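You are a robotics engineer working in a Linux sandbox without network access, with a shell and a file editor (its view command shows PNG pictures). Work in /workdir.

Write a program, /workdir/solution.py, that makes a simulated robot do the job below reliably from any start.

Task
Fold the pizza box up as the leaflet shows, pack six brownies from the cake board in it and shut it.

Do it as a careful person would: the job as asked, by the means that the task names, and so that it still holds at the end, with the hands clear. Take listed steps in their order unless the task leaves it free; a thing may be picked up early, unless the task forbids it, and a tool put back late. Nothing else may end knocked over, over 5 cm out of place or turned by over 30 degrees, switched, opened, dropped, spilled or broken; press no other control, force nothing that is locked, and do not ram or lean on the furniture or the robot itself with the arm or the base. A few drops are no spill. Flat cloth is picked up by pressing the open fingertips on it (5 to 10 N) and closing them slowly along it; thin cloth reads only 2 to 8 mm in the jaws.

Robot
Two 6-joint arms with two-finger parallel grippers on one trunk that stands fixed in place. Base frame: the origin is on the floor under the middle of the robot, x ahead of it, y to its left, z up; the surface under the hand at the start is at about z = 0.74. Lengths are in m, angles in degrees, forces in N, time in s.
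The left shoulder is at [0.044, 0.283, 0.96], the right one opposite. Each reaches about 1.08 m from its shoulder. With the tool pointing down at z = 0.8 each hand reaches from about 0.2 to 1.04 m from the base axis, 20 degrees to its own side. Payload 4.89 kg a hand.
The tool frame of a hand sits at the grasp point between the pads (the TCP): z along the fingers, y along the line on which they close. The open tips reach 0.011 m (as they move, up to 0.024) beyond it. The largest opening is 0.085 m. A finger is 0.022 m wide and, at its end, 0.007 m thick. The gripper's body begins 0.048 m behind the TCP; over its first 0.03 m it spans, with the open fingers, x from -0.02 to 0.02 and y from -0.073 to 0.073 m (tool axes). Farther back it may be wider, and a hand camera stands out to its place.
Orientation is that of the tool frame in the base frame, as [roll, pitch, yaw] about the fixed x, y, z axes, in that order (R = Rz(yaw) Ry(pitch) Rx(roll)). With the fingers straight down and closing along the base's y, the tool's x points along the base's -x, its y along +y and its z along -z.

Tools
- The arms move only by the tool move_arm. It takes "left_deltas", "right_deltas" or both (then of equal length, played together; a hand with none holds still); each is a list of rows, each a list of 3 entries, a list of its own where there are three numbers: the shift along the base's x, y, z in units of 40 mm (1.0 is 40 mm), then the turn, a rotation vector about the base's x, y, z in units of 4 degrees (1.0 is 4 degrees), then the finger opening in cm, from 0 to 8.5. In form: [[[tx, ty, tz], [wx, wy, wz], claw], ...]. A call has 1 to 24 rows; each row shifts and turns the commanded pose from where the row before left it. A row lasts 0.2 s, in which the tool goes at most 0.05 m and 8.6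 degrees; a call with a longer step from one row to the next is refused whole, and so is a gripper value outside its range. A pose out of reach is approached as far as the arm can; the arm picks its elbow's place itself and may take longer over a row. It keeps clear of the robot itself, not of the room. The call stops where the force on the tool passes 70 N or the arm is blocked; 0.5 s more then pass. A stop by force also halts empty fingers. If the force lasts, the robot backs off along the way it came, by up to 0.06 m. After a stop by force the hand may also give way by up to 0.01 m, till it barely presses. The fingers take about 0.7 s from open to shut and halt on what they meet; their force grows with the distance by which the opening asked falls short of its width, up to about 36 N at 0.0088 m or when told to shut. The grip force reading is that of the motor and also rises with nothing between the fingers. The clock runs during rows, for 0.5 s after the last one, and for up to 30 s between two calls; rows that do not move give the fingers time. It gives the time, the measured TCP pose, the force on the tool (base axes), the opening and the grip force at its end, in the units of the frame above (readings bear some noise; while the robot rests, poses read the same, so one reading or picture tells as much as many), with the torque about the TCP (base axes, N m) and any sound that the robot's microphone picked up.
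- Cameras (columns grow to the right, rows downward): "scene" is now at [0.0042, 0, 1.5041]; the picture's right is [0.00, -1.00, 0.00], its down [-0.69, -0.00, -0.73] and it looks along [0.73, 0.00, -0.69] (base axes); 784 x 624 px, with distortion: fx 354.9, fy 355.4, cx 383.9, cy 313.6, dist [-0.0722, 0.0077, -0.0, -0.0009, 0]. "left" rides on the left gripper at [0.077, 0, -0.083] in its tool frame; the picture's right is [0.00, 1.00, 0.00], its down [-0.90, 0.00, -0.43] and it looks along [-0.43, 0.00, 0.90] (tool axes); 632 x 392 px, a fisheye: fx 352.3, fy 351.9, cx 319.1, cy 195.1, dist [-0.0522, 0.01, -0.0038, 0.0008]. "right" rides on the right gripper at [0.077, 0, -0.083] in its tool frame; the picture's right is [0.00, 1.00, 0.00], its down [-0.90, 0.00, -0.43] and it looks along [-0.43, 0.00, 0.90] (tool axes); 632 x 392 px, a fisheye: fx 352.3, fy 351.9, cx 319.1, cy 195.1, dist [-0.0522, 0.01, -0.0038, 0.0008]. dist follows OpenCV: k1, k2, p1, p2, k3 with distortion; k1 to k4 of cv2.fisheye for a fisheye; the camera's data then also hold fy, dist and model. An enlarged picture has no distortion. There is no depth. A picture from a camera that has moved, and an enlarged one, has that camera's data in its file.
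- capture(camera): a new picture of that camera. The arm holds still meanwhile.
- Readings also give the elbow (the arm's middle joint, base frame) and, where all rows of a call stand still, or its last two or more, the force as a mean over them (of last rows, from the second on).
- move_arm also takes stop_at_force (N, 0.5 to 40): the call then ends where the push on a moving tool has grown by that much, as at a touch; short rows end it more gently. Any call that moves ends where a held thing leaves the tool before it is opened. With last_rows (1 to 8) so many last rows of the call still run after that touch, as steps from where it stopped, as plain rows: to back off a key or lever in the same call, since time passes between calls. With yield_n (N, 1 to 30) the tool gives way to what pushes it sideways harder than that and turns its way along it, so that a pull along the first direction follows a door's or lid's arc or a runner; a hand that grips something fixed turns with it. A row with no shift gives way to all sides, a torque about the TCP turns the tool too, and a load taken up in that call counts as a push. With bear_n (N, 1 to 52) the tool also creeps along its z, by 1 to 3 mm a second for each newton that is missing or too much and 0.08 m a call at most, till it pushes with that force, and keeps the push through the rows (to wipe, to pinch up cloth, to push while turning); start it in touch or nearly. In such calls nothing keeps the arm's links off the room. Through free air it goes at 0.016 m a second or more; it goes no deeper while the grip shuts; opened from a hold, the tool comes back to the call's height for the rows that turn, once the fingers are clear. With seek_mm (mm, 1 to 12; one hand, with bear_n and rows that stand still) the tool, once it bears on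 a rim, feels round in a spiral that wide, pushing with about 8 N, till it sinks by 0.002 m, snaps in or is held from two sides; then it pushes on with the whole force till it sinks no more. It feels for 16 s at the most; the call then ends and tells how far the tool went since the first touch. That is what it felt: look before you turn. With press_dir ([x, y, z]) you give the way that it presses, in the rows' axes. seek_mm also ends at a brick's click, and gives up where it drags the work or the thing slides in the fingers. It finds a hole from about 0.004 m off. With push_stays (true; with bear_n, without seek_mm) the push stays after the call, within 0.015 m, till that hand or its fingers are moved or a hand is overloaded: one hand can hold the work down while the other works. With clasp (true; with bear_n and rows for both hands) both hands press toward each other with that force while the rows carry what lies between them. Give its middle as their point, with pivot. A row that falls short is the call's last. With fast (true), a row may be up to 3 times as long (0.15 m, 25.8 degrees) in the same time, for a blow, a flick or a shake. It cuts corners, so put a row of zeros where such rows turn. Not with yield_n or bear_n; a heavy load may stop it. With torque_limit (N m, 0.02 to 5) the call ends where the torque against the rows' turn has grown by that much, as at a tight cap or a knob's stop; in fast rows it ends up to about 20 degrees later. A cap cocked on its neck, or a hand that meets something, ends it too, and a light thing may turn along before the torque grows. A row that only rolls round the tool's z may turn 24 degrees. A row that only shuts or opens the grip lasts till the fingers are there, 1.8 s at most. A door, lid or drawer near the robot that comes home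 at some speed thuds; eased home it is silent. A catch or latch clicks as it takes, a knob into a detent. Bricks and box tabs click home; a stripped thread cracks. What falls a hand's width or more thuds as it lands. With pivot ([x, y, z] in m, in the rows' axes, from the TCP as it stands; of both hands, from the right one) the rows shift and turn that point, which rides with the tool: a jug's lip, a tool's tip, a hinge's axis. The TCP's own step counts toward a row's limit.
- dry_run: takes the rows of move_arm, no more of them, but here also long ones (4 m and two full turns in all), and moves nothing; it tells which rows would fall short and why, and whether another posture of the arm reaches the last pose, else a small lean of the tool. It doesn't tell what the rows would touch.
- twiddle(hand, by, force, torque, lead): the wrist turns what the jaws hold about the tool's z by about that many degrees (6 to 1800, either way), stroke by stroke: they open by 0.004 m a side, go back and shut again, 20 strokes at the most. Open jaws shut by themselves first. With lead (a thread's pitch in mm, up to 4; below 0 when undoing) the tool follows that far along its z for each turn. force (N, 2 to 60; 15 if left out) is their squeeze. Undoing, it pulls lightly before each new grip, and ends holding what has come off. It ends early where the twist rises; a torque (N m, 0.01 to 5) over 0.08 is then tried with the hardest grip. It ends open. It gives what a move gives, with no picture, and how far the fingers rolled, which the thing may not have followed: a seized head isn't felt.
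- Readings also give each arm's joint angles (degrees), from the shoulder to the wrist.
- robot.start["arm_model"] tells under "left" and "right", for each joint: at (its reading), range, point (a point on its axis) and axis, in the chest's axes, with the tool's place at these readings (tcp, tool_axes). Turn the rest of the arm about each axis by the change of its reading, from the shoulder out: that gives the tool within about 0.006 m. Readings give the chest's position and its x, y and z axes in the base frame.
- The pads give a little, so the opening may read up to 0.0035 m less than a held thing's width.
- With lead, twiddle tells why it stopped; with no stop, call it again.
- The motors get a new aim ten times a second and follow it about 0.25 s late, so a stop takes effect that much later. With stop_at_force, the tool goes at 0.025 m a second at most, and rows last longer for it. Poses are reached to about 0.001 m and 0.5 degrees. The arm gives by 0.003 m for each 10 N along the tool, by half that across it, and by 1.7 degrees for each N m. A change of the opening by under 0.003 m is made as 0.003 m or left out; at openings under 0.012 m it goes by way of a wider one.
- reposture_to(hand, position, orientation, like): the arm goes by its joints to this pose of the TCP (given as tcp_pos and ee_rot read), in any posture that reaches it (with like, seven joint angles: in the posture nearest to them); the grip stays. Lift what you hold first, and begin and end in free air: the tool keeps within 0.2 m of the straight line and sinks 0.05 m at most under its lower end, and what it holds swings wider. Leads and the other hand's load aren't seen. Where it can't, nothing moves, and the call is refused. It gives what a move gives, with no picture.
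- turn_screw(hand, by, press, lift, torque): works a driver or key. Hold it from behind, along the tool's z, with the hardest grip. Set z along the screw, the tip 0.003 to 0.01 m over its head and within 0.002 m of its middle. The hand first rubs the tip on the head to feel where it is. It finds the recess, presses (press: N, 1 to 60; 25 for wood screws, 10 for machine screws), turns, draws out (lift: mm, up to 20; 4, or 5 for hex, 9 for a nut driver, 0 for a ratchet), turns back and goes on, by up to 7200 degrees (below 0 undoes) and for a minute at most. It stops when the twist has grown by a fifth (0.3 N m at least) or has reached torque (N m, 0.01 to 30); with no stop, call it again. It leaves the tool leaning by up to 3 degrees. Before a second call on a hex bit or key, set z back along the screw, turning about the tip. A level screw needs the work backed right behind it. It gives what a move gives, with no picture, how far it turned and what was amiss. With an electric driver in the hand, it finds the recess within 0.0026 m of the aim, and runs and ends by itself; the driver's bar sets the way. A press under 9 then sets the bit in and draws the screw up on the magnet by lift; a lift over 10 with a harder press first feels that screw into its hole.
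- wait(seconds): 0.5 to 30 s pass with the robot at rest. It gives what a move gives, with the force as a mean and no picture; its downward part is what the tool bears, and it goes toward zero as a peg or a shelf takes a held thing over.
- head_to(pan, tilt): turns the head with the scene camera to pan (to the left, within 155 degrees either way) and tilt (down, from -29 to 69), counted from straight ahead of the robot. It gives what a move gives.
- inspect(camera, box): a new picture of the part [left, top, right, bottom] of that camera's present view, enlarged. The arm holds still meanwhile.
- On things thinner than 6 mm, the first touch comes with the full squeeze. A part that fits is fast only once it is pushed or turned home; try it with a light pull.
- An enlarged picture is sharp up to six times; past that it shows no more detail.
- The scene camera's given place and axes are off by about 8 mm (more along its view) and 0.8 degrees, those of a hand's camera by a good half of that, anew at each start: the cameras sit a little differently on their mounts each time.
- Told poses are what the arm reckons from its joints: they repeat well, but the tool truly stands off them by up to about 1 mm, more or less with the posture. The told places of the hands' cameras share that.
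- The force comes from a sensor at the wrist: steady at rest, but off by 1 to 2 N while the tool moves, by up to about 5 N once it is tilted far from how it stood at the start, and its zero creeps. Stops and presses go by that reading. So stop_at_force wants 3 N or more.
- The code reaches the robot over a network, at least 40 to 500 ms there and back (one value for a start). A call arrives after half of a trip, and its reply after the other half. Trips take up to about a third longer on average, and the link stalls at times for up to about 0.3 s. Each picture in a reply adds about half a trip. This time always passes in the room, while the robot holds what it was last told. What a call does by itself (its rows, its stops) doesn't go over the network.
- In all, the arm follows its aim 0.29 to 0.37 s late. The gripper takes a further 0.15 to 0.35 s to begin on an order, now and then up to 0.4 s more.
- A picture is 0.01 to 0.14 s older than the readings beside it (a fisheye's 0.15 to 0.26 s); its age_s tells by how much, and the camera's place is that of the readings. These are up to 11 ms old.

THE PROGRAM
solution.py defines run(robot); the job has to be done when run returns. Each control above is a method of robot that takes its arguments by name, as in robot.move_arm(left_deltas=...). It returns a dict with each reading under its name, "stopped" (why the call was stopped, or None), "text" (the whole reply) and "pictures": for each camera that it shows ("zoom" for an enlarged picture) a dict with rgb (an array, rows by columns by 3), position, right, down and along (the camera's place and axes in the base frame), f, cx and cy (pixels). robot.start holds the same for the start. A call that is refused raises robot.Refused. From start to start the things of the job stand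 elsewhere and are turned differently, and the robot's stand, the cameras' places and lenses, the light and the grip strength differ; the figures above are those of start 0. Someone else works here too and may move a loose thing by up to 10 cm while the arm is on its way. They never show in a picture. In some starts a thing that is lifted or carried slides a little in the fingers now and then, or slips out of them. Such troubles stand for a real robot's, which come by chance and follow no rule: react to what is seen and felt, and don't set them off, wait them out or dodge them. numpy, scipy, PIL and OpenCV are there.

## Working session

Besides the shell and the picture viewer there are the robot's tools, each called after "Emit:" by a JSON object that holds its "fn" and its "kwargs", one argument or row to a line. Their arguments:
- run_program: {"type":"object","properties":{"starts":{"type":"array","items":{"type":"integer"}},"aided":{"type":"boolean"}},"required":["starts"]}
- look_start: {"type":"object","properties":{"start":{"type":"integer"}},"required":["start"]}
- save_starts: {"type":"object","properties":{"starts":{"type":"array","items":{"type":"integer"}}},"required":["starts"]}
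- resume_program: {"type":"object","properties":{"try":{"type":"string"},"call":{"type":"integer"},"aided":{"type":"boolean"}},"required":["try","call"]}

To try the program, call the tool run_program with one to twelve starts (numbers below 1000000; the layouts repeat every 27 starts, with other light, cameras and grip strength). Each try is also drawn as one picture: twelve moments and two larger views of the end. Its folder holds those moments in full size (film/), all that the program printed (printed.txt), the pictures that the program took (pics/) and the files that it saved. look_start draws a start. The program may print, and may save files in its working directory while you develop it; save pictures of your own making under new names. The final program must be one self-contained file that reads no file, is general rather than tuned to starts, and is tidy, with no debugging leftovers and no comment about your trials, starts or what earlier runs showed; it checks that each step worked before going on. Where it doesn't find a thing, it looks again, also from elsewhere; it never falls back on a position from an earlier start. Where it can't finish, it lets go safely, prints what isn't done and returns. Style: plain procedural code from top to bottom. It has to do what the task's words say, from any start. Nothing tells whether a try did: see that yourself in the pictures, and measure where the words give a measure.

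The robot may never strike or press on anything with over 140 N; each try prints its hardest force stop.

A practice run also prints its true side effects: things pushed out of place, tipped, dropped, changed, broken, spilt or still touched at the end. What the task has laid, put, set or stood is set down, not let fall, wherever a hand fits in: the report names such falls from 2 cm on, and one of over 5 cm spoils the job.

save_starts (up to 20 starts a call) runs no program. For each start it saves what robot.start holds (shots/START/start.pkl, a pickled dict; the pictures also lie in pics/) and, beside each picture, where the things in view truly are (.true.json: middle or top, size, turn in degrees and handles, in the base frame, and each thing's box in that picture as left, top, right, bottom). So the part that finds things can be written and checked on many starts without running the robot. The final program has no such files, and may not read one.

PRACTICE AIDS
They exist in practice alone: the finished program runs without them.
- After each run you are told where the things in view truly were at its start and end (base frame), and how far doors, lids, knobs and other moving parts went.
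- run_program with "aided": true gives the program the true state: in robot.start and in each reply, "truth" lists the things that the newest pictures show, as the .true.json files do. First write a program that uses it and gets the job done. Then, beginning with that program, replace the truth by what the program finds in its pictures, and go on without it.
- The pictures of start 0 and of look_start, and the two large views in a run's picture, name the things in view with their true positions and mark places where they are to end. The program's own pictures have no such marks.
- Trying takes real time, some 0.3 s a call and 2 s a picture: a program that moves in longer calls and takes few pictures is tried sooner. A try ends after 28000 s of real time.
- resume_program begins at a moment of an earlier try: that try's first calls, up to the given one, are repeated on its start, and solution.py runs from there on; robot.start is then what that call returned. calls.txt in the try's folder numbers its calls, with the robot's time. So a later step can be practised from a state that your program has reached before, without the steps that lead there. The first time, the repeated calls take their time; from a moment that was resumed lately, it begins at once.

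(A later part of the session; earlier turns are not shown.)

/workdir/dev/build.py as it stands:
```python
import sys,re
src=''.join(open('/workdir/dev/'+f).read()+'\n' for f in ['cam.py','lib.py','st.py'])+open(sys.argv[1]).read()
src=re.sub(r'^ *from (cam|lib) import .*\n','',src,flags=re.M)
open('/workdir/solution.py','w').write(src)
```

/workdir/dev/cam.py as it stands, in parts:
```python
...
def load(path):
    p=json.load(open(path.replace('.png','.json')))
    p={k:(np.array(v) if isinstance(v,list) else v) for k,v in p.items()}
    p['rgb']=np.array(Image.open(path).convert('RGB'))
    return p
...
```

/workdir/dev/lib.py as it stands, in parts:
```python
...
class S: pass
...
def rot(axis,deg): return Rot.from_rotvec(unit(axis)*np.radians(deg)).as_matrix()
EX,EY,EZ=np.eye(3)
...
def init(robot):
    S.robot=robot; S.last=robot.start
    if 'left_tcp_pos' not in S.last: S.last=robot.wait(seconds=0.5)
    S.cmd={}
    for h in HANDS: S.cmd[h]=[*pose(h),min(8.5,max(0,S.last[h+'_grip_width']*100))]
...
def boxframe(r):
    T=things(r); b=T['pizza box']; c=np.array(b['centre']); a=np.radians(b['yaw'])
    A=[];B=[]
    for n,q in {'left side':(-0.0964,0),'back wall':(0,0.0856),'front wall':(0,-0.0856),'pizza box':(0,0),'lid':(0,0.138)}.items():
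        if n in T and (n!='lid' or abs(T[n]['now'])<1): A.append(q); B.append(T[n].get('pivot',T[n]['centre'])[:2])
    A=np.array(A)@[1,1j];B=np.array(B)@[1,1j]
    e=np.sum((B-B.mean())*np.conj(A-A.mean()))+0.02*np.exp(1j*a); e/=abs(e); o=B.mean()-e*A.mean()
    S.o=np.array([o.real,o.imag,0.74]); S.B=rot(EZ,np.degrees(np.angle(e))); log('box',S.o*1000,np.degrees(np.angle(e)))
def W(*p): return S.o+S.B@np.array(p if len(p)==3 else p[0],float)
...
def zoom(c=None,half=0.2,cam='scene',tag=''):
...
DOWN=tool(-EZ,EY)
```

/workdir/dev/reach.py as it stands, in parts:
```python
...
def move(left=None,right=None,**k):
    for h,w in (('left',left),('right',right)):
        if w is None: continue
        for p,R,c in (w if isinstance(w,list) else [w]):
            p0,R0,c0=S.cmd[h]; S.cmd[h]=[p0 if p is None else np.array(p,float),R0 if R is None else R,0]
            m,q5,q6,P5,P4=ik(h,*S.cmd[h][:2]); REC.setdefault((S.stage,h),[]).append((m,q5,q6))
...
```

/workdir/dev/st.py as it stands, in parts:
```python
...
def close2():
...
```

Emit:
{"fn": "resume_program", "kwargs": {
  "try": "043_start6",
  "call": 305,
  "aided": true
}}

```text
start 6: the program ran to its end; ended at 660 s after 20 calls; force stops 0; side effects: none; picture: runs/044_start6/film.png
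truly, at the start (base frame, m): pizza box middle [0.77, 0.167, 0.741], turned -30.0 degrees; brownie middle [0.804, -0.132, 0.76], turned -87.0 degrees; pizza box inside top [0.77, 0.168, 0.742], turned -30.0 degrees; brownie middle [0.644, -0.132, 0.76], turned -86.0 degrees; brownie middle [0.724, -0.21, 0.76], turned -91.0 degrees; brownie middle [0.804, -0.21, 0.76], turned -90.0 degrees; brownie middle [0.724, -0.132, 0.76], turned -90.0 degrees; brownie middle [0.644, -0.21, 0.76], turned -92.0 degrees; folded teal t-shirt middle [0.735, -0.399, 0.771], turned -89.0 degrees; folded teal t-shirt middle [0.745, -0.395, 0.75], turned -91.0 degrees; pizza box left side middle [0.663, 0.228, 0.741], turned to 0.0 degrees (shut 90.0, open 0.0); pizza box left back ear middle [0.719, 0.324, 0.741], turned to 0.0 degrees (shut 90.0, open 0.0); pizza box left front ear middle [0.608, 0.13, 0.741], turned to -0.0 degrees (shut 90.0, open 0.0); pizza box back wall middle [0.825, 0.264, 0.741], turned to -0.0 degrees (shut 90.0, open 0.0); cake board middle [0.724, -0.171, 0.745], turned -90.0 degrees; pizza box front wall middle [0.714, 0.07, 0.741], turned to -0.0 degrees (shut 90.0, open 0.0)
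truly, at the end (base frame, m): pizza box middle [0.702, 0.053, 0.741], turned -3.0 degrees; pizza box inside top [0.702, 0.054, 0.742], turned -3.0 degrees; brownie middle [0.671, 0.107, 0.752], turned -93.0 degrees; brownie middle [0.734, 0.059, 0.752], turned -93.0 degrees; pizza box lid middle [0.702, 0.057, 0.791], turned to 91.8 degrees (shut 90.0, open 0.0); pizza box wall top middle [0.697, -0.03, 0.794], turned to 88.0 degrees (shut 90.0, open 0.0); cake board middle [0.724, -0.171, 0.745], turned -90.0 degrees; pizza box inner wall middle [0.697, -0.027, 0.768], turned to 91.2 degrees (shut 90.0, open 0.0); pizza box lid flap middle [0.697, -0.024, 0.765], turned to 88.5 degrees (shut 90.0, open 0.0); pizza box front wall middle [0.697, -0.033, 0.768], turned to 89.5 degrees (shut 90.0, open 0.0); pizza box left lid wing middle [0.609, 0.059, 0.77], turned to 88.0 degrees (shut 90.0, open 0.0); pizza box right lid wing middle [0.795, 0.049, 0.77], turned to 88.0 degrees (shut 90.0, open 0.0); pizza box back wall middle [0.706, 0.138, 0.768], turned to 90.5 degrees (shut 90.0, open 0.0); pizza box left side middle [0.605, 0.058, 0.768], turned to 89.5 degrees (shut 90.0, open 0.0); pizza box right side middle [0.798, 0.047, 0.768], turned to 89.5 degrees (shut 90.0, open 0.0); pizza box left front ear middle [0.63, -0.026, 0.768], turned to 89.6 degrees (shut 90.0, open 0.0)
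truly, parts that move: pizza box left side turns from 90 (shut) to 0 (open) degrees: 0 at the start, 0 to 89.5 on the way, 89.5 at the end; pizza box left back ear turns from 90 (shut) to 0 (open) degrees: 0 at the start, 0 to 91.6 on the way, 91.5 at the end; pizza box left front ear turns from 90 (shut) to 0 (open) degrees: -0 at the start, -0 to 89.6 on the way, 89.6 at the end; pizza box back wall turns from 90 (shut) to 0 (open) degrees: -0 at the start, -0 to 90.5 on the way, 90.5 at the end; pizza box front wall turns from 90 (shut) to 0 (open) degrees: -0 at the start, -0 to 89.5 on the way, 89.5 at the end; pizza box wall top turns from 90 (shut) to 0 (open) degrees: 89.6 at the start, 88 to 89.6 on the way, 88 at the end; pizza box inner wall turns from 90 (shut) to 0 (open) degrees: 90.9 at the start, 90.9 to 91.2 on the way, 91.2 at the end; pizza box right front ear turns from 90 (shut) to 0 (open) degrees: 89.6 at the start, 89.6 to 89.6 on the way, 89.6 at the end
```

```bash
cd /workdir; X="wt|iw|fw|lfe|rfe" ./l zoom -6: | cut -c1-240
```

```text
/workdir/runs/044_start6 6
free left p [ 79.2   5.1 141.1]  F [ 0.9 -0.5 -0.8] w 0.0853 0.1  {rlw: 87.3, l: 62.7, rs: 89.1, lf: 64.6, rbe: 92.1, bw: 90.5, box: ([1.0, -7.0, 1.0], -3.0, 0)}
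free right p [-149.5 -129.7  160. ]  F [-0.8 -0.2  0.5] w 0.0 14.9  {rlw: 87.3, l: 62.7, rs: 89.1, lf: 64.6, rbe: 92.1, bw: 90.5, box: ([1.0, -7.0, 1.0], -3.0, 0)}
box [701.2  52.8 740. ] -3.056482270979626
level left p [ 0.4 -4.3 97. ]  F [1.3 2.  2. ] w 0.0853 0.1  {l: 71.4, lf: 64.6, rlw: 87.5, llw: 87.6, bw: 90.5, box: ([-0.0, -1.0, 1.0], -3.0, 0)}
level right p [-143.8 -130.2  160.3]  F [ 0.  -0.2  0.4] w 0.0 14.4  {l: 71.4, lf: 64.6, rlw: 87.5, llw: 87.6, bw: 90.5, box: ([-0.0, -1.0, 1.0], -3.0, 0)}
shoe left p [ 0.1 -4.7 96.7]  F [0.8 1.6 1.3] w 0.0853 0.0  {l: 72.6, lf: 110.3, llw: 87.6, box: ([1.0, 0.0, 1.0], -3.0, 0)}
shoe right p [  1.  -86.1  97.9]  F [-0.1 -3.4  0.3] w 0.0 10.1  {l: 72.6, lf: 110.3, llw: 87.6, box: ([1.0, 0.0, 1.0], -3.0, 0)}
dip left p [ 0.6 -7.9 79.8]  F [1.1 2.7 5.7] w 0.0856 0.3  {l: 83.6, lf: 94.6, rlw: 87.8, llw: 87.8, bw: 89.7, box: ([1.0, 0.0, 1.0], -3.0, 0)}
dip right p [  0.7 -93.7  85.5]  F [ 0.1 -3.2 -0.5] w 0.0 10.2  {l: 83.6, lf: 94.6, rlw: 87.8, llw: 87.8, bw: 89.7, box: ([1.0, 0.0, 1.0], -3.0, 0)}
off left p [-0.1 -8.8 78.1]  F [0.5 0.7 1.7] w 0.0853 0.0  {l: 84.2, lf: 94.6, llw: 87.8, rlw: 87.8, bw: 90.3, ls: 89.3, rs: 89.1, box: ([1.0, 0.0, 1.0], -3.0, 0)}
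off right p [ -49.8 -242.7  186.4]  F [ 0.5 -0.8 -0.4] w 0.0 15.2  {l: 84.2, lf: 94.6, llw: 87.8, rlw: 87.8, bw: 90.3, ls: 89.3, rs: 89.1, box: ([1.0, 0.0, 1.0], -3.0, 0)}
90 left p [ 0.1 -9.7 69.8]  F [0.4 0.4 3.3] w 0.0853 0.4  {l: 89.3, lf: 91.0, llw: 87.9, rlw: 87.9, bw: 90.5, ls: 89.3, rs: 89.2, box: ([1.0, 0.0, 1.0], -3.0, 0)}
[]
home left p [ 0.3 -9.8 65.7]  F [-2.   0.3 11.8] w 0.0856 0.0  {l: 91.8, lf: 88.5, llw: 88.0, rlw: 88.0, bw: 90.5, ls: 89.5, rs: 89.5, box: ([1.0, 0.0, 1.0], -3.0, 0)}
[]
  SHORT left 0.0049
end left p [ -0.2  -9.9 230.7]  F [ 0.7  0.4 -0.3] w 0.0853 0.0  {l: 91.8, lf: 88.5, llw: 88.0, rlw: 88.0, bw: 90.5, ls: 89.5, box: ([1.0, 0.0, 1.0], -3.0, 0)}
```

View /workdir/o.jpg

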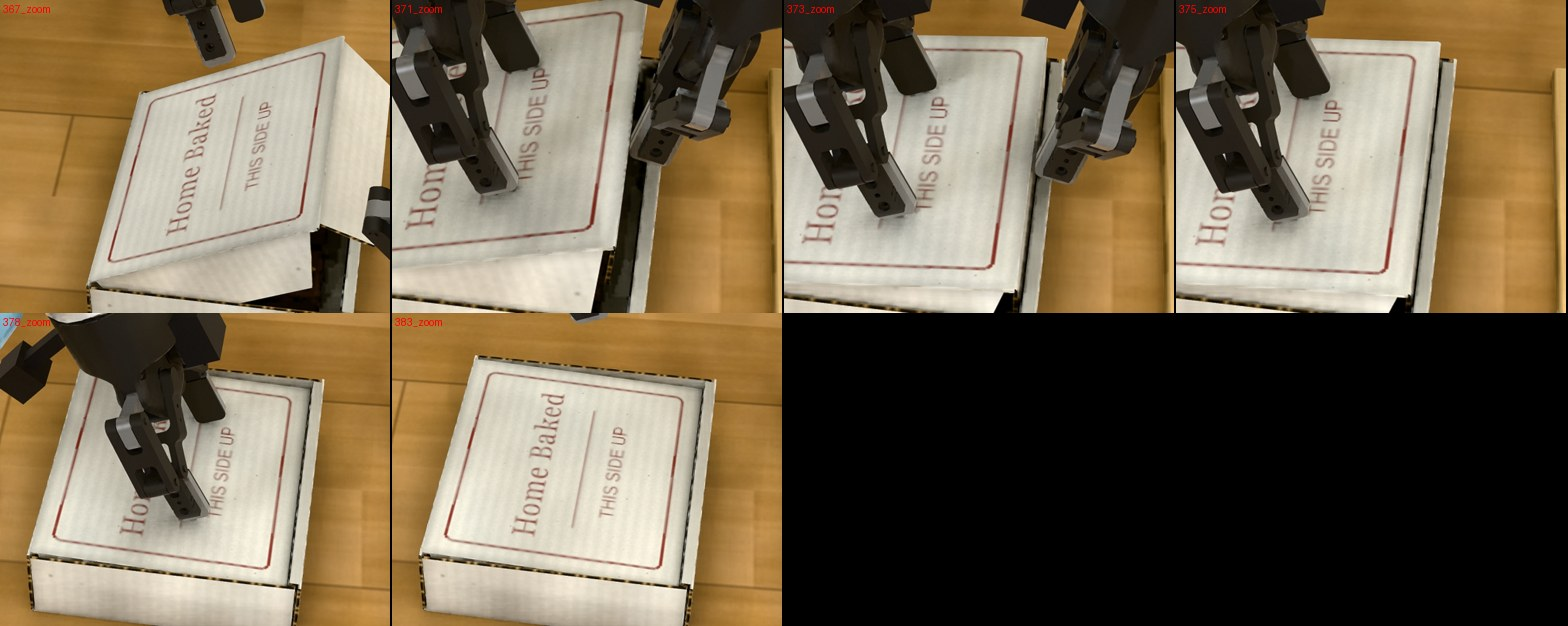

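```bash
cd /workdir
cp dev/st.py dev/st_ok044.py; cat runs/044_start6/pics/383_zoom.json; echo; cat shots/6/pics/*scene.json | head -c 700; echo; python - <<'E'
import json,glob,pickle,numpy as np
for s in range(27):
    f=sorted(glob.glob('shots/%d/pics/*scene*.true.json'%s))[0]
    T=json.load(open(f)); T=T if isinstance(T,list) else T['things']
    st=pickle.load(open('shots/%d/start.pkl'%s,'rb'))
    b=[t for t in T if t['name']=='pizza box']; br=[t for t in T if t['name']=='brownie']; cb=[t for t in T if t['name']=='cake board']
    print(s,b and (b[0]['centre'],b[0]['size'],b[0]['yaw']),len(br),{tuple(t['size']) for t in br},cb and (cb[0]['centre'],cb[0]['yaw']),np.round(st['left_tcp_pos'],2),np.round(st['right_tcp_pos'],2),st.get('head pan, tilt'))
print(st.keys())
E
```

```text
{"position": [0.0012, 0.0085, 1.4998], "right": [0.0966, -0.9953, 0.0], "down": [-0.719, -0.0698, -0.6915], "along": [0.6883, 0.0668, -0.7223], "f": 3024.6, "cx": 325.1, "cy": 346.6, "age_s": 0.116}
{"position": [0.0012, 0.0085, 1.4998], "right": [0.097, -0.9953, 0.0], "down": [-0.7189, -0.0701, -0.6915], "along": [0.6883, 0.0671, -0.7223], "f": 390.5, "cx": 383.9, "cy": 313.6, "fy": 391.0, "dist": [-0.0722, 0.0077, -0.0, -0.0009, 0], "model": "radial", "age_s": 0.094}
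0 ([0.789, 0.133, 0.741], [0.192, 0.171, 0.002], -18.0) 6 {(0.044, 0.044, 0.02)} [] [0.64 0.22 0.99] [ 0.67 -0.36  1.06] [0.0, 43.4]
1 ([0.798, 0.13, 0.741], [0.192, 0.171, 0.002], 15.0) 6 {(0.044, 0.044, 0.02)} ([0.722, -0.222, 0.745], -100.0) [0.55 0.11 1.01] [ 0.61 -0.31  1.01] [-0.7, 46.1]
2 ([0.821, 0.238, 0.741], [0.192, 0.171, 0.002], 27.0) 6 {(0.044, 0.044, 0.02)} [] [0.56 0.21 1.01] [ 0.53 -0.19  1.08] [11.0, 44.6]
3 ([0.75, 0.19, 0.741], [0.192, 0.171, 0.002], 8.0) 6 {(0.044, 0.044, 0.02)} ([0.691, -0.09, 0.745], -94.0) [0.67 0.3  1.08] [ 0.55 -0.29  0.99] [4.6, 46.9]
4 ([0.784, 0.187, 0.741], [0.192, 0.171, 0.002], 7.0) 6 {(0.044, 0.044, 0.02)} [] [0.64 0.24 0.99] [ 0.56 -0.32  1.04] [3.1, 43.8]
5 ([0.81, 0.323, 0.741], [0.192, 0.171, 0.002], 11.0) 6 {(0.044, 0.044, 0.02)} ([0.722, -0.045, 0.745], -91.0) [0.53 0.33 1.09] [ 0.54 -0.16  1.05] [12.2, 40.0]
6 ([0.77, 0.167, 0.741], [0.192, 0.171, 0.002], -30.0) 6 {(0.044, 0.044, 0.02)} ([0.724, -0.171, 0.745], -90.0) [0.66 0.26 1.08] [ 0.58 -0.38  1.04] [5.5, 46.2]
7 ([0.785, 0.186, 0.741], [0.192, 0.171, 0.002], -14.0) 6 {(0.044, 0.044, 0.02)} [] [0.54 0.15 0.99] [ 0.67 -0.28  1.06] [6.8, 45.9]
8 ([0.667, 0.219, 0.741], [0.192, 0.171, 0.002], -3.0) 6 {(0.044, 0.044, 0.02)} [] [0.7  0.25 0.99] [ 0.53 -0.18  1.02] [7.5, 46.8]
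9 ([0.837, 0.196, 0.741], [0.192, 0.171, 0.002], -13.0) 6 {(0.044, 0.044, 0.02)} ([0.72, -0.1, 0.745], -90.0) [0.67 0.27 1.06] [ 0.58 -0.21  1.01] [6.7, 44.9]
10 ([0.83, 0.274, 0.741], [0.192, 0.171, 0.002], -21.0) 6 {(0.044, 0.044, 0.02)} [] [0.67 0.37 1.03] [ 0.54 -0.14  1.08] [7.9, 44.3]
11 ([0.865, 0.185, 0.741], [0.192, 0.171, 0.002], 24.0) 6 {(0.044, 0.044, 0.02)} ([0.856, -0.172, 0.745], -78.0) [0.53 0.18 1.08] [ 0.6  -0.33  0.99] [10.0, 39.1]
12 ([0.699, 0.172, 0.741], [0.192, 0.171, 0.002], -23.0) 6 {(0.044, 0.044, 0.02)} ([0.693, -0.144, 0.745], -90.0) [0.53 0.18 1.09] [ 0.64 -0.35  1.08] [4.6, 47.5]
13 ([0.805, 0.135, 0.741], [0.192, 0.171, 0.002], 18.0) 6 {(0.044, 0.044, 0.02)} ([0.813, -0.178, 0.745], -85.0) [0.52 0.21 1.07] [ 0.57 -0.38  1.03] [0.5, 42.1]
14 ([0.772, 0.221, 0.741], [0.192, 0.171, 0.002], 9.0) 6 {(0.044, 0.044, 0.02)} ([0.765, -0.109, 0.745], -89.0) [0.51 0.23 1.01] [ 0.68 -0.29  1.01] [2.8, 44.2]
15 ([0.767, 0.212, 0.741], [0.192, 0.171, 0.002], -4.0) 6 {(0.044, 0.044, 0.02)} [] [0.55 0.26 1.03] [ 0.51 -0.22  1.08] [-0.2, 45.4]
16 ([0.794, 0.219, 0.741], [0.192, 0.171, 0.002], -14.0) 6 {(0.044, 0.044, 0.02)} ([0.801, -0.075, 0.745], -98.0) [0.57 0.23 1.09] [ 0.64 -0.19  1.06] [7.1, 42.9]
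17 ([0.728, 0.15, 0.741], [0.192, 0.171, 0.002], -46.0) 6 {(0.044, 0.044, 0.02)} [] [0.55 0.13 1.06] [ 0.5  -0.32  1.02] [0.7, 35.1]
18 ([0.729, 0.154, 0.741], [0.192, 0.171, 0.002], -11.0) 6 {(0.044, 0.044, 0.02)} [] [0.65 0.18 0.99] [ 0.56 -0.32  1.04] [-1.5, 45.2]
19 ([0.793, 0.179, 0.741], [0.192, 0.171, 0.002], 5.0) 6 {(0.044, 0.044, 0.02)} [] [0.6  0.21 1.02] [ 0.59 -0.31  1.07] [0.5, 45.1]
20 ([0.763, 0.224, 0.741], [0.192, 0.171, 0.002], 30.0) 6 {(0.044, 0.044, 0.02)} [] [0.63 0.24 0.99] [ 0.67 -0.28  1.  ] [11.7, 46.6]
21 ([0.819, 0.272, 0.741], [0.192, 0.171, 0.002], 29.0) 6 {(0.044, 0.044, 0.02)} [] [0.64 0.42 1.04] [ 0.6  -0.18  1.08] [5.8, 45.8]
22 ([0.731, 0.206, 0.741], [0.192, 0.171, 0.002], -11.0) 6 {(0.044, 0.044, 0.02)} ([0.726, -0.105, 0.745], -91.0) [0.51 0.23 1.07] [ 0.67 -0.26  1.01] [4.4, 45.5]
23 ([0.834, 0.172, 0.741], [0.192, 0.171, 0.002], 20.0) 6 {(0.044, 0.044, 0.02)} [] [0.69 0.24 1.  ] [ 0.65 -0.29  1.08] [-15.2, 36.5]
24 ([0.811, 0.152, 0.741], [0.192, 0.171, 0.002], -6.0) 6 {(0.044, 0.044, 0.02)} [] [0.54 0.14 1.01] [ 0.52 -0.22  1.09] [11.4, 38.9]
25 ([0.786, 0.216, 0.741], [0.192, 0.171, 0.002], -21.0) 6 {(0.044, 0.044, 0.02)} ([0.705, -0.128, 0.745], -88.0) [0.58 0.23 1.04] [ 0.59 -0.33  0.98] [2.3, 46.1]
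26 ([0.799, 0.249, 0.741], [0.192, 0.171, 0.002], 10.0) 6 {(0.044, 0.044, 0.02)} [] [0.65 0.26 1.01] [ 0.62 -0.27  1.02] [7.0, 45.8]
dict_keys(['stopped', 'text', 'clock', 'left_tcp_pos', 'left_ee_rot', 'left_ft_force', 'left_moment', 'left_grip_width', 'left_finger_force', 'left_joint angles', 'left_elbow', 'right_tcp_pos', 'right_ee_rot', 'right_ft_force', 'right_moment', 'right_grip_width', 'right_finger_force', 'right_joint angles', 'right_elbow', 'chest position', 'chest axes', 'head pan, tilt', 'pictures', 'arm_model'])
```

View /workdir/all1.png

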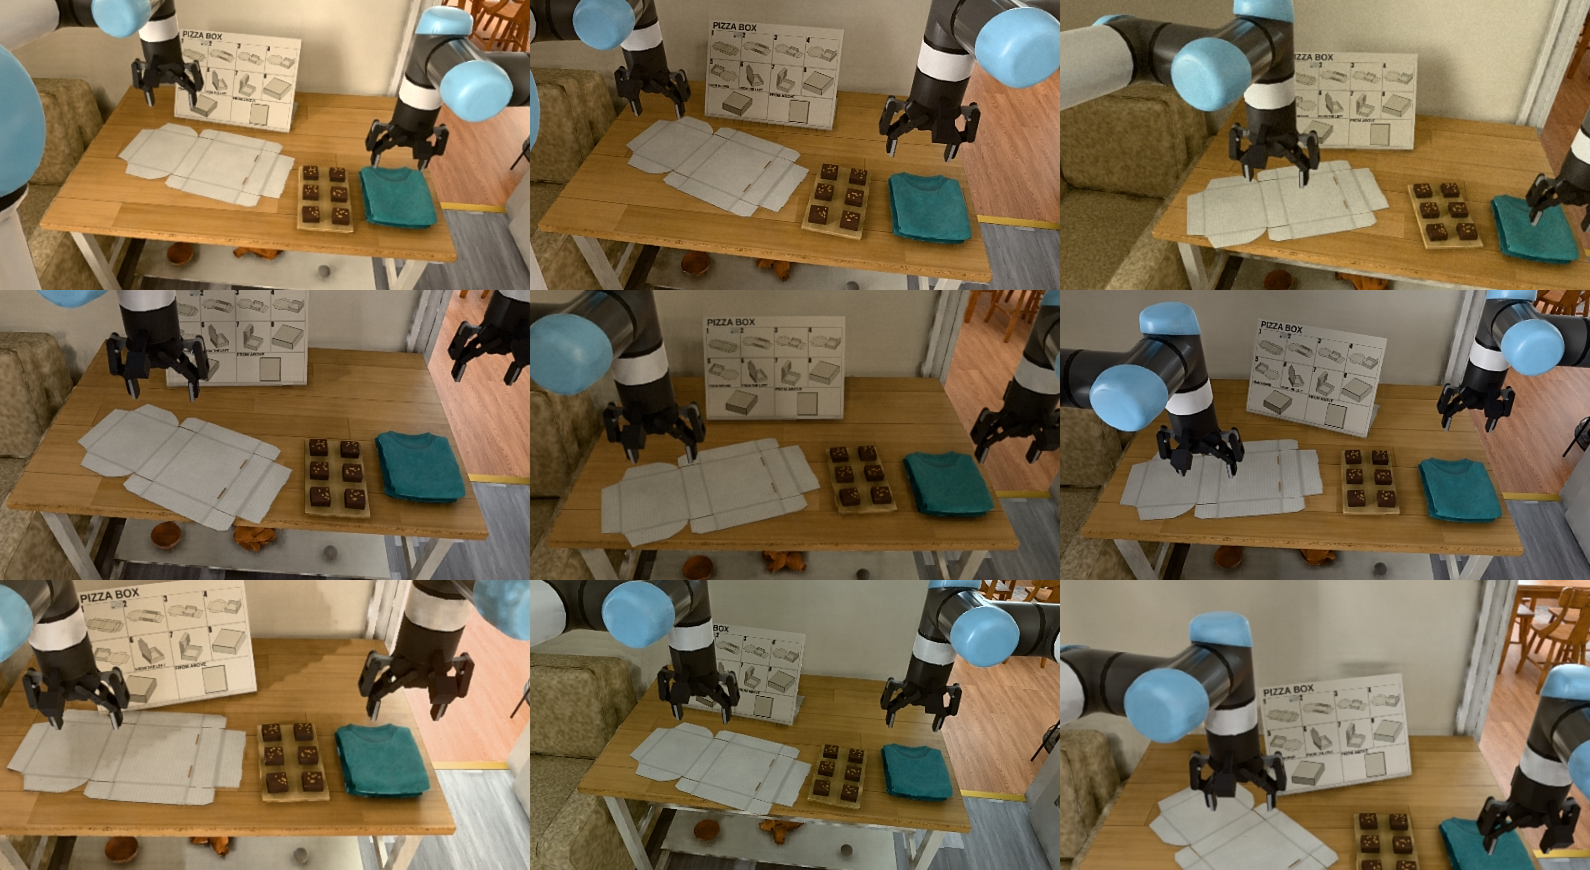

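```bash
cd /workdir; cat > dev/e10.py <<'E'
import pickle
def run(robot):
    init(robot); D={'truth':robot.start['truth']}
    move(left=(np.array([0.55,0.55,1.05]),DOWN,8.5),right=(np.array([0.55,-0.5,1.05]),DOWN,8.5))
    robot.head_to(pan=8,tilt=44)
    r=robot.capture(camera='scene'); S.scene=D['scene']=r['pictures']['scene']; D['truth2']=r['truth']; boxframe(r); D['o']=S.o; D['B']=S.B
    D['zoom']=zoom(W(0,0.075,0),0.34)['pictures']['zoom']
    c=np.mean([t['centre'] for t in r['truth'] if t['name']=='brownie'],0)
    D['board']=zoom(c,0.2)['pictures']['zoom']
    m=W(0,0.075,0); D['hand']=[]
    for yaw,cam in ((80,(min(m[0],0.70),m[1]-0.21)),(0,(min(m[0]-0.1,0.66),m[1])),(-80,(min(m[0],0.70),m[1]+0.21))):
        R=rot(EZ,yaw)@DOWN; p=np.array([*cam,1.08])-R@[0.077,0,-0.083]
        move(left=(p,R,8.5)); robot.wait(seconds=0.5); r=robot.capture(camera='left'); D['hand'].append(r['pictures']['left'])
    pickle.dump(D,open('D.pkl','wb'))
E
python dev/build.py dev/e10.py && echo ok
```

```text
ok
```

Emit:
{"fn": "run_program", "kwargs": {
  "starts": [11,13,15,17,5],
  "aided": true
}}

```text
start 11: the program ran to its end; ended at 16 s after 14 calls; force stops 0; side effects: none; picture: runs/045_start11/film.png
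truly, at the start (base frame, m): pizza box middle [0.865, 0.185, 0.741], turned 24.0 degrees; brownie middle [0.942, -0.194, 0.76], turned -78.0 degrees; pizza box inside top [0.864, 0.187, 0.742], turned 24.0 degrees; brownie middle [0.847, -0.134, 0.76], turned -78.0 degrees; brownie middle [0.926, -0.117, 0.76], turned -74.0 degrees; brownie middle [0.785, -0.227, 0.76], turned -80.0 degrees; brownie middle [0.769, -0.151, 0.76], turned -74.0 degrees; brownie middle [0.864, -0.21, 0.76], turned -79.0 degrees; folded teal t-shirt middle [0.835, -0.399, 0.771], turned -89.0 degrees; folded teal t-shirt middle [0.845, -0.395, 0.75], turned -91.0 degrees; pizza box left back ear middle [0.708, 0.239, 0.741], turned to 0.0 degrees (shut 90.0, open 0.0); cake board middle [0.856, -0.172, 0.745], turned -78.0 degrees; pizza box left lid wing middle [0.672, 0.345, 0.741], turned to 0.0 degrees (shut 90.0, open 0.0); pizza box left side middle [0.752, 0.137, 0.741], turned to 0.0 degrees (shut 90.0, open 0.0)
truly, at the end (base frame, m): pizza box middle [0.865, 0.185, 0.741], turned 24.0 degrees; brownie middle [0.942, -0.194, 0.76], turned -78.0 degrees; pizza box inside top [0.864, 0.187, 0.742], turned 24.0 degrees; brownie middle [0.847, -0.134, 0.76], turned -78.0 degrees; brownie middle [0.926, -0.117, 0.76], turned -74.0 degrees; brownie middle [0.785, -0.227, 0.76], turned -80.0 degrees; brownie middle [0.769, -0.151, 0.76], turned -74.0 degrees; brownie middle [0.864, -0.21, 0.76], turned -79.0 degrees; pizza box left lid wing middle [0.672, 0.345, 0.741], turned to 0.0 degrees (shut 90.0, open 0.0); pizza box lid middle [0.777, 0.387, 0.741], turned to 0.0 degrees (shut 90.0, open 0.0); pizza box lid flap middle [0.736, 0.481, 0.741], turned to 0.0 degrees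 (shut 90.0, open 0.0); pizza box back wall middle [0.82, 0.288, 0.741], turned to -0.0 degrees (shut 90.0, open 0.0); pizza box left back ear middle [0.708, 0.239, 0.741], turned to 0.0 degrees (shut 90.0, open 0.0); pizza box right lid wing middle [0.879, 0.435, 0.741], turned to 0.0 degrees (shut 90.0, open 0.0); pizza box right back ear middle [0.932, 0.336, 0.741], turned to 0.0 degrees (shut 90.0, open 0.0); pizza box left side middle [0.752, 0.137, 0.741], turned to 0.0 degrees (shut 90.0, open 0.0)
truly, parts that move: pizza box left back ear turns from 90 (shut) to 0 (open) degrees: 0 at the start, 0 to 0 on the way, 0 at the end; pizza box left lid wing turns from 90 (shut) to 0 (open) degrees: 0 at the start, 0 to 0 on the way, 0 at the end; pizza box left side turns from 90 (shut) to 0 (open) degrees: 0 at the start, 0 to 0 on the way, 0 at the end; pizza box lid flap turns from 90 (shut) to 0 (open) degrees: 0 at the start, 0 to 0 on the way, 0 at the end; pizza box lid turns from 90 (shut) to 0 (open) degrees: 0 at the start, 0 to 0 on the way, 0 at the end; pizza box left front ear turns from 90 (shut) to 0 (open) degrees: -0 at the start, -0 to -0 on the way, -0 at the end; pizza box front wall turns from 90 (shut) to 0 (open) degrees: -0 at the start, -0 to -0 on the way, -0 at the end; pizza box back wall turns from 90 (shut) to 0 (open) degrees: -0 at the start, -0 to -0 on the way, -0 at the end

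start 13: the program ran to its end; ended at 18 s after 14 calls; force stops 0; side effects: none; picture: runs/045_start13/film.png
truly, at the start (base frame, m): pizza box middle [0.805, 0.135, 0.741], turned 18.0 degrees; brownie middle [0.736, -0.223, 0.76], turned -87.0 degrees; pizza box inside top [0.804, 0.137, 0.742], turned 18.0 degrees; brownie middle [0.895, -0.21, 0.76], turned -86.0 degrees; brownie middle [0.73, -0.145, 0.76], turned -82.0 degrees; brownie middle [0.81, -0.139, 0.76], turned -85.0 degrees; brownie middle [0.889, -0.133, 0.76], turned -82.0 degrees; brownie middle [0.816, -0.217, 0.76], turned -86.0 degrees; folded teal t-shirt middle [0.785, -0.399, 0.771], turned -89.0 degrees; pizza box left back ear middle [0.654, 0.203, 0.741], turned to 0.0 degrees (shut 90.0, open 0.0); folded teal t-shirt middle [0.795, -0.395, 0.75], turned -91.0 degrees; pizza box left lid wing middle [0.628, 0.312, 0.741], turned to 0.0 degrees (shut 90.0, open 0.0); pizza box left side middle [0.688, 0.097, 0.741], turned to 0.0 degrees (shut 90.0, open 0.0); pizza box back wall middle [0.77, 0.242, 0.741], turned to -0.0 degrees (shut 90.0, open 0.0); pizza box lid middle [0.737, 0.344, 0.741], turned to 0.0 degrees (shut 90.0, open 0.0); cake board middle [0.813, -0.178, 0.745], turned -85.0 degrees
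truly, at the end (base frame, m): pizza box middle [0.805, 0.135, 0.741], turned 18.0 degrees; brownie middle [0.736, -0.223, 0.76], turned -87.0 degrees; pizza box inside top [0.804, 0.137, 0.742], turned 18.0 degrees; brownie middle [0.895, -0.21, 0.76], turned -86.0 degrees; brownie middle [0.73, -0.145, 0.76], turned -82.0 degrees; brownie middle [0.81, -0.139, 0.76], turned -85.0 degrees; brownie middle [0.889, -0.133, 0.76], turned -82.0 degrees; brownie middle [0.816, -0.217, 0.76], turned -86.0 degrees; pizza box lid middle [0.737, 0.344, 0.741], turned to 0.0 degrees (shut 90.0, open 0.0); pizza box left lid wing middle [0.628, 0.312, 0.741], turned to 0.0 degrees (shut 90.0, open 0.0); pizza box lid flap middle [0.705, 0.442, 0.741], turned to 0.0 degrees (shut 90.0, open 0.0); pizza box back wall middle [0.77, 0.242, 0.741], turned to -0.0 degrees (shut 90.0, open 0.0); pizza box right lid wing middle [0.843, 0.382, 0.741], turned to 0.0 degrees (shut 90.0, open 0.0); pizza box left back ear middle [0.654, 0.203, 0.741], turned to 0.0 degrees (shut 90.0, open 0.0); pizza box right back ear middle [0.887, 0.279, 0.741], turned to 0.0 degrees (shut 90.0, open 0.0); pizza box left side middle [0.688, 0.097, 0.741], turned to 0.0 degrees (shut 90.0, open 0.0)
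truly, parts that move: pizza box left back ear turns from 90 (shut) to 0 (open) degrees: 0 at the start, 0 to 0 on the way, 0 at the end; pizza box left lid wing turns from 90 (shut) to 0 (open) degrees: 0 at the start, 0 to 0 on the way, 0 at the end; pizza box left side turns from 90 (shut) to 0 (open) degrees: 0 at the start, 0 to 0 on the way, 0 at the end; pizza box back wall turns from 90 (shut) to 0 (open) degrees: -0 at the start, -0 to -0 on the way, -0 at the end; pizza box lid turns from 90 (shut) to 0 (open) degrees: 0 at the start, 0 to 0 on the way, 0 at the end; pizza box lid flap turns from 90 (shut) to 0 (open) degrees: 0 at the start, 0 to 0 on the way, 0 at the end; pizza box left front ear turns from 90 (shut) to 0 (open) degrees: -0 at the start, -0 to -0 on the way, -0 at the end; pizza box front wall turns from 90 (shut) to 0 (open) degrees: -0 at the start, -0 to -0 on the way, -0 at the end

start 15: the program ran to its end; ended at 16 s after 14 calls; force stops 0; side effects: none; picture: runs/045_start15/film.png
truly, at the start (base frame, m): pizza box middle [0.767, 0.212, 0.741], turned -4.0 degrees; brownie middle [0.663, -0.136, 0.76], turned -89.0 degrees; pizza box inside top [0.767, 0.213, 0.743], turned -4.0 degrees; brownie middle [0.74, -0.054, 0.76], turned -88.0 degrees; brownie middle [0.743, -0.132, 0.76], turned -88.0 degrees; brownie middle [0.823, -0.129, 0.76], turned -88.0 degrees; brownie middle [0.66, -0.058, 0.76], turned -84.0 degrees; brownie middle [0.82, -0.051, 0.76], turned -84.0 degrees; pizza box left side middle [0.645, 0.221, 0.741], turned to 0.4 degrees (shut 90.0, open 0.0); pizza box left back ear middle [0.653, 0.332, 0.742], turned to 0.3 degrees (shut 90.0, open 0.0); pizza box left front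 ear middle [0.637, 0.109, 0.741], turned to 0.0 degrees (shut 90.0, open 0.0); pizza box left lid wing middle [0.671, 0.443, 0.743], turned to -0.0 degrees (shut 90.0, open 0.0); pizza box back wall middle [0.775, 0.324, 0.741], turned to -0.0 degrees (shut 90.0, open 0.0); folded teal t-shirt middle [0.735, -0.3, 0.771], turned -89.0 degrees; pizza box front wall middle [0.759, 0.1, 0.741], turned to -0.0 degrees (shut 90.0, open 0.0); pizza box wall top middle [0.756, 0.071, 0.741], turned to 0.0 degrees (shut 90.0, open 0.0)
truly, at the end (base frame, m): pizza box middle [0.767, 0.212, 0.741], turned -4.0 degrees; brownie middle [0.663, -0.136, 0.76], turned -89.0 degrees; pizza box inside top [0.767, 0.213, 0.743], turned -4.0 degrees; brownie middle [0.74, -0.054, 0.76], turned -88.0 degrees; brownie middle [0.743, -0.132, 0.76], turned -88.0 degrees; brownie middle [0.823, -0.129, 0.76], turned -88.0 degrees; brownie middle [0.66, -0.058, 0.76], turned -84.0 degrees; brownie middle [0.82, -0.051, 0.76], turned -84.0 degrees; pizza box left lid wing middle [0.671, 0.443, 0.743], turned to -0.0 degrees (shut 90.0, open 0.0); pizza box lid middle [0.783, 0.431, 0.743], turned to 0.9 degrees (shut 90.0, open 0.0); pizza box left back ear middle [0.653, 0.332, 0.742], turned to 0.3 degrees (shut 90.0, open 0.0); pizza box back wall middle [0.775, 0.324, 0.741], turned to -0.0 degrees (shut 90.0, open 0.0); pizza box lid flap middle [0.791, 0.534, 0.744], turned to -0.4 degrees (shut 90.0, open 0.0); pizza box right lid wing middle [0.896, 0.426, 0.744], turned to 2.6 degrees (shut 90.0, open 0.0); pizza box left side middle [0.645, 0.221, 0.741], turned to 0.4 degrees (shut 90.0, open 0.0); pizza box right back ear middle [0.897, 0.314, 0.742], turned to 1.1 degrees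 (shut 90.0, open 0.0)
truly, parts that move: pizza box left side turns from 90 (shut) to 0 (open) degrees: 0.4 at the start, 0.4 to 0.4 on the way, 0.4 at the end; pizza box left back ear turns from 90 (shut) to 0 (open) degrees: 0.3 at the start, 0.3 to 0.3 on the way, 0.3 at the end; pizza box left front ear turns from 90 (shut) to 0 (open) degrees: 0 at the start, 0 to 0 on the way, 0 at the end; pizza box left lid wing turns from 90 (shut) to 0 (open) degrees: -0 at the start, -0 to -0 on the way, -0 at the end; pizza box back wall turns from 90 (shut) to 0 (open) degrees: -0 at the start, -0 to -0 on the way, -0 at the end; pizza box front wall turns from 90 (shut) to 0 (open) degrees: -0 at the start, -0 to -0 on the way, -0 at the end; pizza box wall top turns from 90 (shut) to 0 (open) degrees: 0 at the start, 0 to 0 on the way, 0 at the end; pizza box lid flap turns from 90 (shut) to 0 (open) degrees: -0.4 at the start, -0.4 to -0.4 on the way, -0.4 at the end

start 17: the program ran to its end; ended at 20 s after 14 calls; force stops 0; side effects: none; picture: runs/045_start17/film.png
truly, at the start (base frame, m): pizza box middle [0.728, 0.15, 0.741], turned -46.0 degrees; brownie middle [0.673, -0.199, 0.76], turned -93.0 degrees; pizza box inside top [0.729, 0.151, 0.742], turned -46.0 degrees; brownie middle [0.676, -0.121, 0.76], turned -88.0 degrees; brownie middle [0.756, -0.124, 0.76], turned -92.0 degrees; brownie middle [0.836, -0.126, 0.76], turned -88.0 degrees; brownie middle [0.833, -0.204, 0.76], turned -92.0 degrees; brownie middle [0.753, -0.202, 0.76], turned -92.0 degrees; pizza box left front ear middle [0.563, 0.16, 0.741], turned to -0.0 degrees (shut 90.0, open 0.0); pizza box wall top middle [0.627, 0.052, 0.741], turned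 to -0.0 degrees (shut 90.0, open 0.0); pizza box inner wall middle [0.607, 0.032, 0.741], turned to 0.0 degrees (shut 90.0, open 0.0); pizza box front wall middle [0.648, 0.072, 0.741], turned to -0.0 degrees (shut 90.0, open 0.0); folded teal t-shirt middle [0.735, -0.4, 0.771], turned -89.0 degrees; pizza box left side middle [0.642, 0.238, 0.741], turned to 0.0 degrees (shut 90.0, open 0.0); folded teal t-shirt middle [0.745, -0.396, 0.75], turned -91.0 degrees; pizza box right front ear middle [0.734, -0.015, 0.741], turned to -0.0 degrees (shut 90.0, open 0.0)
truly, at the end (base frame, m): pizza box middle [0.728, 0.15, 0.741], turned -46.0 degrees; brownie middle [0.673, -0.199, 0.76], turned -93.0 degrees; pizza box inside top [0.729, 0.151, 0.742], turned -46.0 degrees; brownie middle [0.676, -0.121, 0.76], turned -88.0 degrees; brownie middle [0.756, -0.124, 0.76], turned -92.0 degrees; brownie middle [0.836, -0.126, 0.76], turned -88.0 degrees; brownie middle [0.833, -0.204, 0.76], turned -92.0 degrees; brownie middle [0.753, -0.202, 0.76], turned -92.0 degrees; pizza box left back ear middle [0.722, 0.316, 0.741], turned to 0.0 degrees (shut 90.0, open 0.0); pizza box left lid wing middle [0.809, 0.387, 0.741], turned to 0.0 degrees (shut 90.0, open 0.0); pizza box left side middle [0.642, 0.238, 0.741], turned to 0.0 degrees (shut 90.0, open 0.0); pizza box back wall middle [0.808, 0.229, 0.741], turned to -0.0 degrees (shut 90.0, open 0.0); pizza box lid middle [0.885, 0.304, 0.741], turned to 0.0 degrees (shut 90.0, open 0.0); pizza box left front ear middle [0.563, 0.16, 0.741], turned to -0.0 degrees (shut 90.0, open 0.0); folded teal t-shirt middle [0.735, -0.4, 0.771], turned -89.0 degrees; pizza box lid flap middle [0.959, 0.376, 0.741], turned to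 0.0 degrees (shut 90.0, open 0.0)
truly, parts that move: pizza box left front ear turns from 90 (shut) to 0 (open) degrees: -0 at the start, -0 to -0 on the way, -0 at the end; pizza box wall top turns from 90 (shut) to 0 (open) degrees: -0 at the start, -0 to -0 on the way, -0 at the end; pizza box inner wall turns from 90 (shut) to 0 (open) degrees: 0 at the start, 0 to 0 on the way, 0 at the end; pizza box front wall turns from 90 (shut) to 0 (open) degrees: -0 at the start, -0 to -0 on the way, -0 at the end; pizza box left side turns from 90 (shut) to 0 (open) degrees: 0 at the start, 0 to 0 on the way, 0 at the end; pizza box right front ear turns from 90 (shut) to 0 (open) degrees: -0 at the start, -0 to -0 on the way, -0 at the end; pizza box left back ear turns from 90 (shut) to 0 (open) degrees: 0 at the start, 0 to 0 on the way, 0 at the end; pizza box left lid wing turns from 90 (shut) to 0 (open) degrees: 0 at the start, 0 to 0 on the way, 0 at the end

start 5: the program ran to its end; ended at 19 s after 14 calls; force stops 0; side effects: none; picture: runs/045_start5/film.png
truly, at the start (base frame, m): pizza box middle [0.81, 0.323, 0.741], turned 11.0 degrees; brownie middle [0.802, -0.085, 0.76], turned -91.0 degrees; pizza box inside top [0.809, 0.325, 0.742], turned 11.0 degrees; brownie middle [0.642, -0.083, 0.76], turned -93.0 degrees; brownie middle [0.722, -0.084, 0.76], turned -91.0 degrees; brownie middle [0.643, -0.005, 0.76], turned -87.0 degrees; brownie middle [0.723, -0.006, 0.76], turned -91.0 degrees; brownie middle [0.803, -0.007, 0.76], turned -87.0 degrees; folded teal t-shirt middle [0.735, -0.25, 0.771], turned -89.0 degrees; folded teal t-shirt middle [0.745, -0.246, 0.75], turned -91.0 degrees; cake board middle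 [0.722, -0.045, 0.745], turned -91.0 degrees; pizza box left back ear middle [0.669, 0.41, 0.741], turned to 0.0 degrees (shut 90.0, open 0.0); pizza box left side middle [0.689, 0.301, 0.741], turned to 0.0 degrees (shut 90.0, open 0.0); pizza box left front ear middle [0.71, 0.191, 0.741], turned to -0.0 degrees (shut 90.0, open 0.0); pizza box left lid wing middle [0.658, 0.522, 0.741], turned to 0.0 degrees (shut 90.0, open 0.0); pizza box back wall middle [0.789, 0.434, 0.741], turned to -0.0 degrees (shut 90.0, open 0.0)
truly, at the end (base frame, m): pizza box middle [0.81, 0.323, 0.741], turned 11.0 degrees; brownie middle [0.802, -0.085, 0.76], turned -91.0 degrees; pizza box inside top [0.809, 0.325, 0.742], turned 11.0 degrees; brownie middle [0.642, -0.083, 0.76], turned -93.0 degrees; brownie middle [0.722, -0.084, 0.76], turned -91.0 degrees; brownie middle [0.643, -0.005, 0.76], turned -87.0 degrees; brownie middle [0.723, -0.006, 0.76], turned -91.0 degrees; brownie middle [0.803, -0.007, 0.76], turned -87.0 degrees; pizza box left lid wing middle [0.658, 0.522, 0.741], turned to 0.0 degrees (shut 90.0, open 0.0); pizza box lid middle [0.769, 0.539, 0.741], turned to 0.0 degrees (shut 90.0, open 0.0); pizza box lid flap middle [0.75, 0.641, 0.741], turned to 0.0 degrees (shut 90.0, open 0.0); pizza box back wall middle [0.789, 0.434, 0.741], turned to -0.0 degrees (shut 90.0, open 0.0); pizza box left back ear middle [0.669, 0.41, 0.741], turned to 0.0 degrees (shut 90.0, open 0.0); pizza box right lid wing middle [0.88, 0.563, 0.741], turned to 0.0 degrees (shut 90.0, open 0.0); pizza box right back ear middle [0.909, 0.455, 0.741], turned to 0.0 degrees (shut 90.0, open 0.0); pizza box left side middle [0.689, 0.301, 0.741], turned to 0.0 degrees (shut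 90.0, open 0.0)
truly, parts that move: pizza box left back ear turns from 90 (shut) to 0 (open) degrees: 0 at the start, 0 to 0 on the way, 0 at the end; pizza box left side turns from 90 (shut) to 0 (open) degrees: 0 at the start, 0 to 0 on the way, 0 at the end; pizza box left front ear turns from 90 (shut) to 0 (open) degrees: -0 at the start, -0 to -0 on the way, -0 at the end; pizza box left lid wing turns from 90 (shut) to 0 (open) degrees: 0 at the start, 0 to 0 on the way, 0 at the end; pizza box back wall turns from 90 (shut) to 0 (open) degrees: -0 at the start, -0 to -0 on the way, -0 at the end; pizza box lid turns from 90 (shut) to 0 (open) degrees: 0 at the start, 0 to 0 on the way, 0 at the end; pizza box lid flap turns from 90 (shut) to 0 (open) degrees: 0 at the start, 0 to 0 on the way, 0 at the end; pizza box front wall turns from 90 (shut) to 0 (open) degrees: -0 at the start, -0 to -0 on the way, -0 at the end
```

```bash
cd /workdir; python - <<'E'
import pickle,numpy as np,cv2
rows=[]
for s in (11,15,17):
    D=pickle.load(open('runs/045_start%d/D.pkl'%s,'rb'))
    ims=[D['zoom']['rgb']]+[p['rgb'] for p in D['hand']]
    rows.append(np.hstack([cv2.resize(i,(int(i.shape[1]*290/i.shape[0]),290),interpolation=cv2.INTER_AREA) for i in ims])[:,:1760])
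    print([i.shape for i in ims],{k:v for k,v in D['hand'][0].items() if k!='rgb'}.keys())
w=min(r.shape[1] for r in rows); cv2.imwrite('o.jpg',np.vstack([r[:,:w] for r in rows])[...,::-1])
E
cat runs/045_start11/log.txt
```

```text
[(630, 784, 3), (392, 632, 3), (392, 632, 3), (392, 632, 3)] dict_keys(['position', 'right', 'down', 'along', 'f', 'cx', 'cy', 'fy', 'dist', 'model', 'age_s'])
[(630, 784, 3), (392, 632, 3), (392, 632, 3), (392, 632, 3)] dict_keys(['position', 'right', 'down', 'along', 'f', 'cx', 'cy', 'fy', 'dist', 'model', 'age_s'])
[(630, 784, 3), (392, 632, 3), (392, 632, 3), (392, 632, 3)] dict_keys(['position', 'right', 'down', 'along', 'f', 'cx', 'cy', 'fy', 'dist', 'model', 'age_s'])
box [865.  185.4 740. ] 23.933567530848574
ZOOM  {} [[0.865, 0.185, 0.741], 24.0, 0]
ZOOM  {} [[0.865, 0.185, 0.741], 24.0, 0]
```

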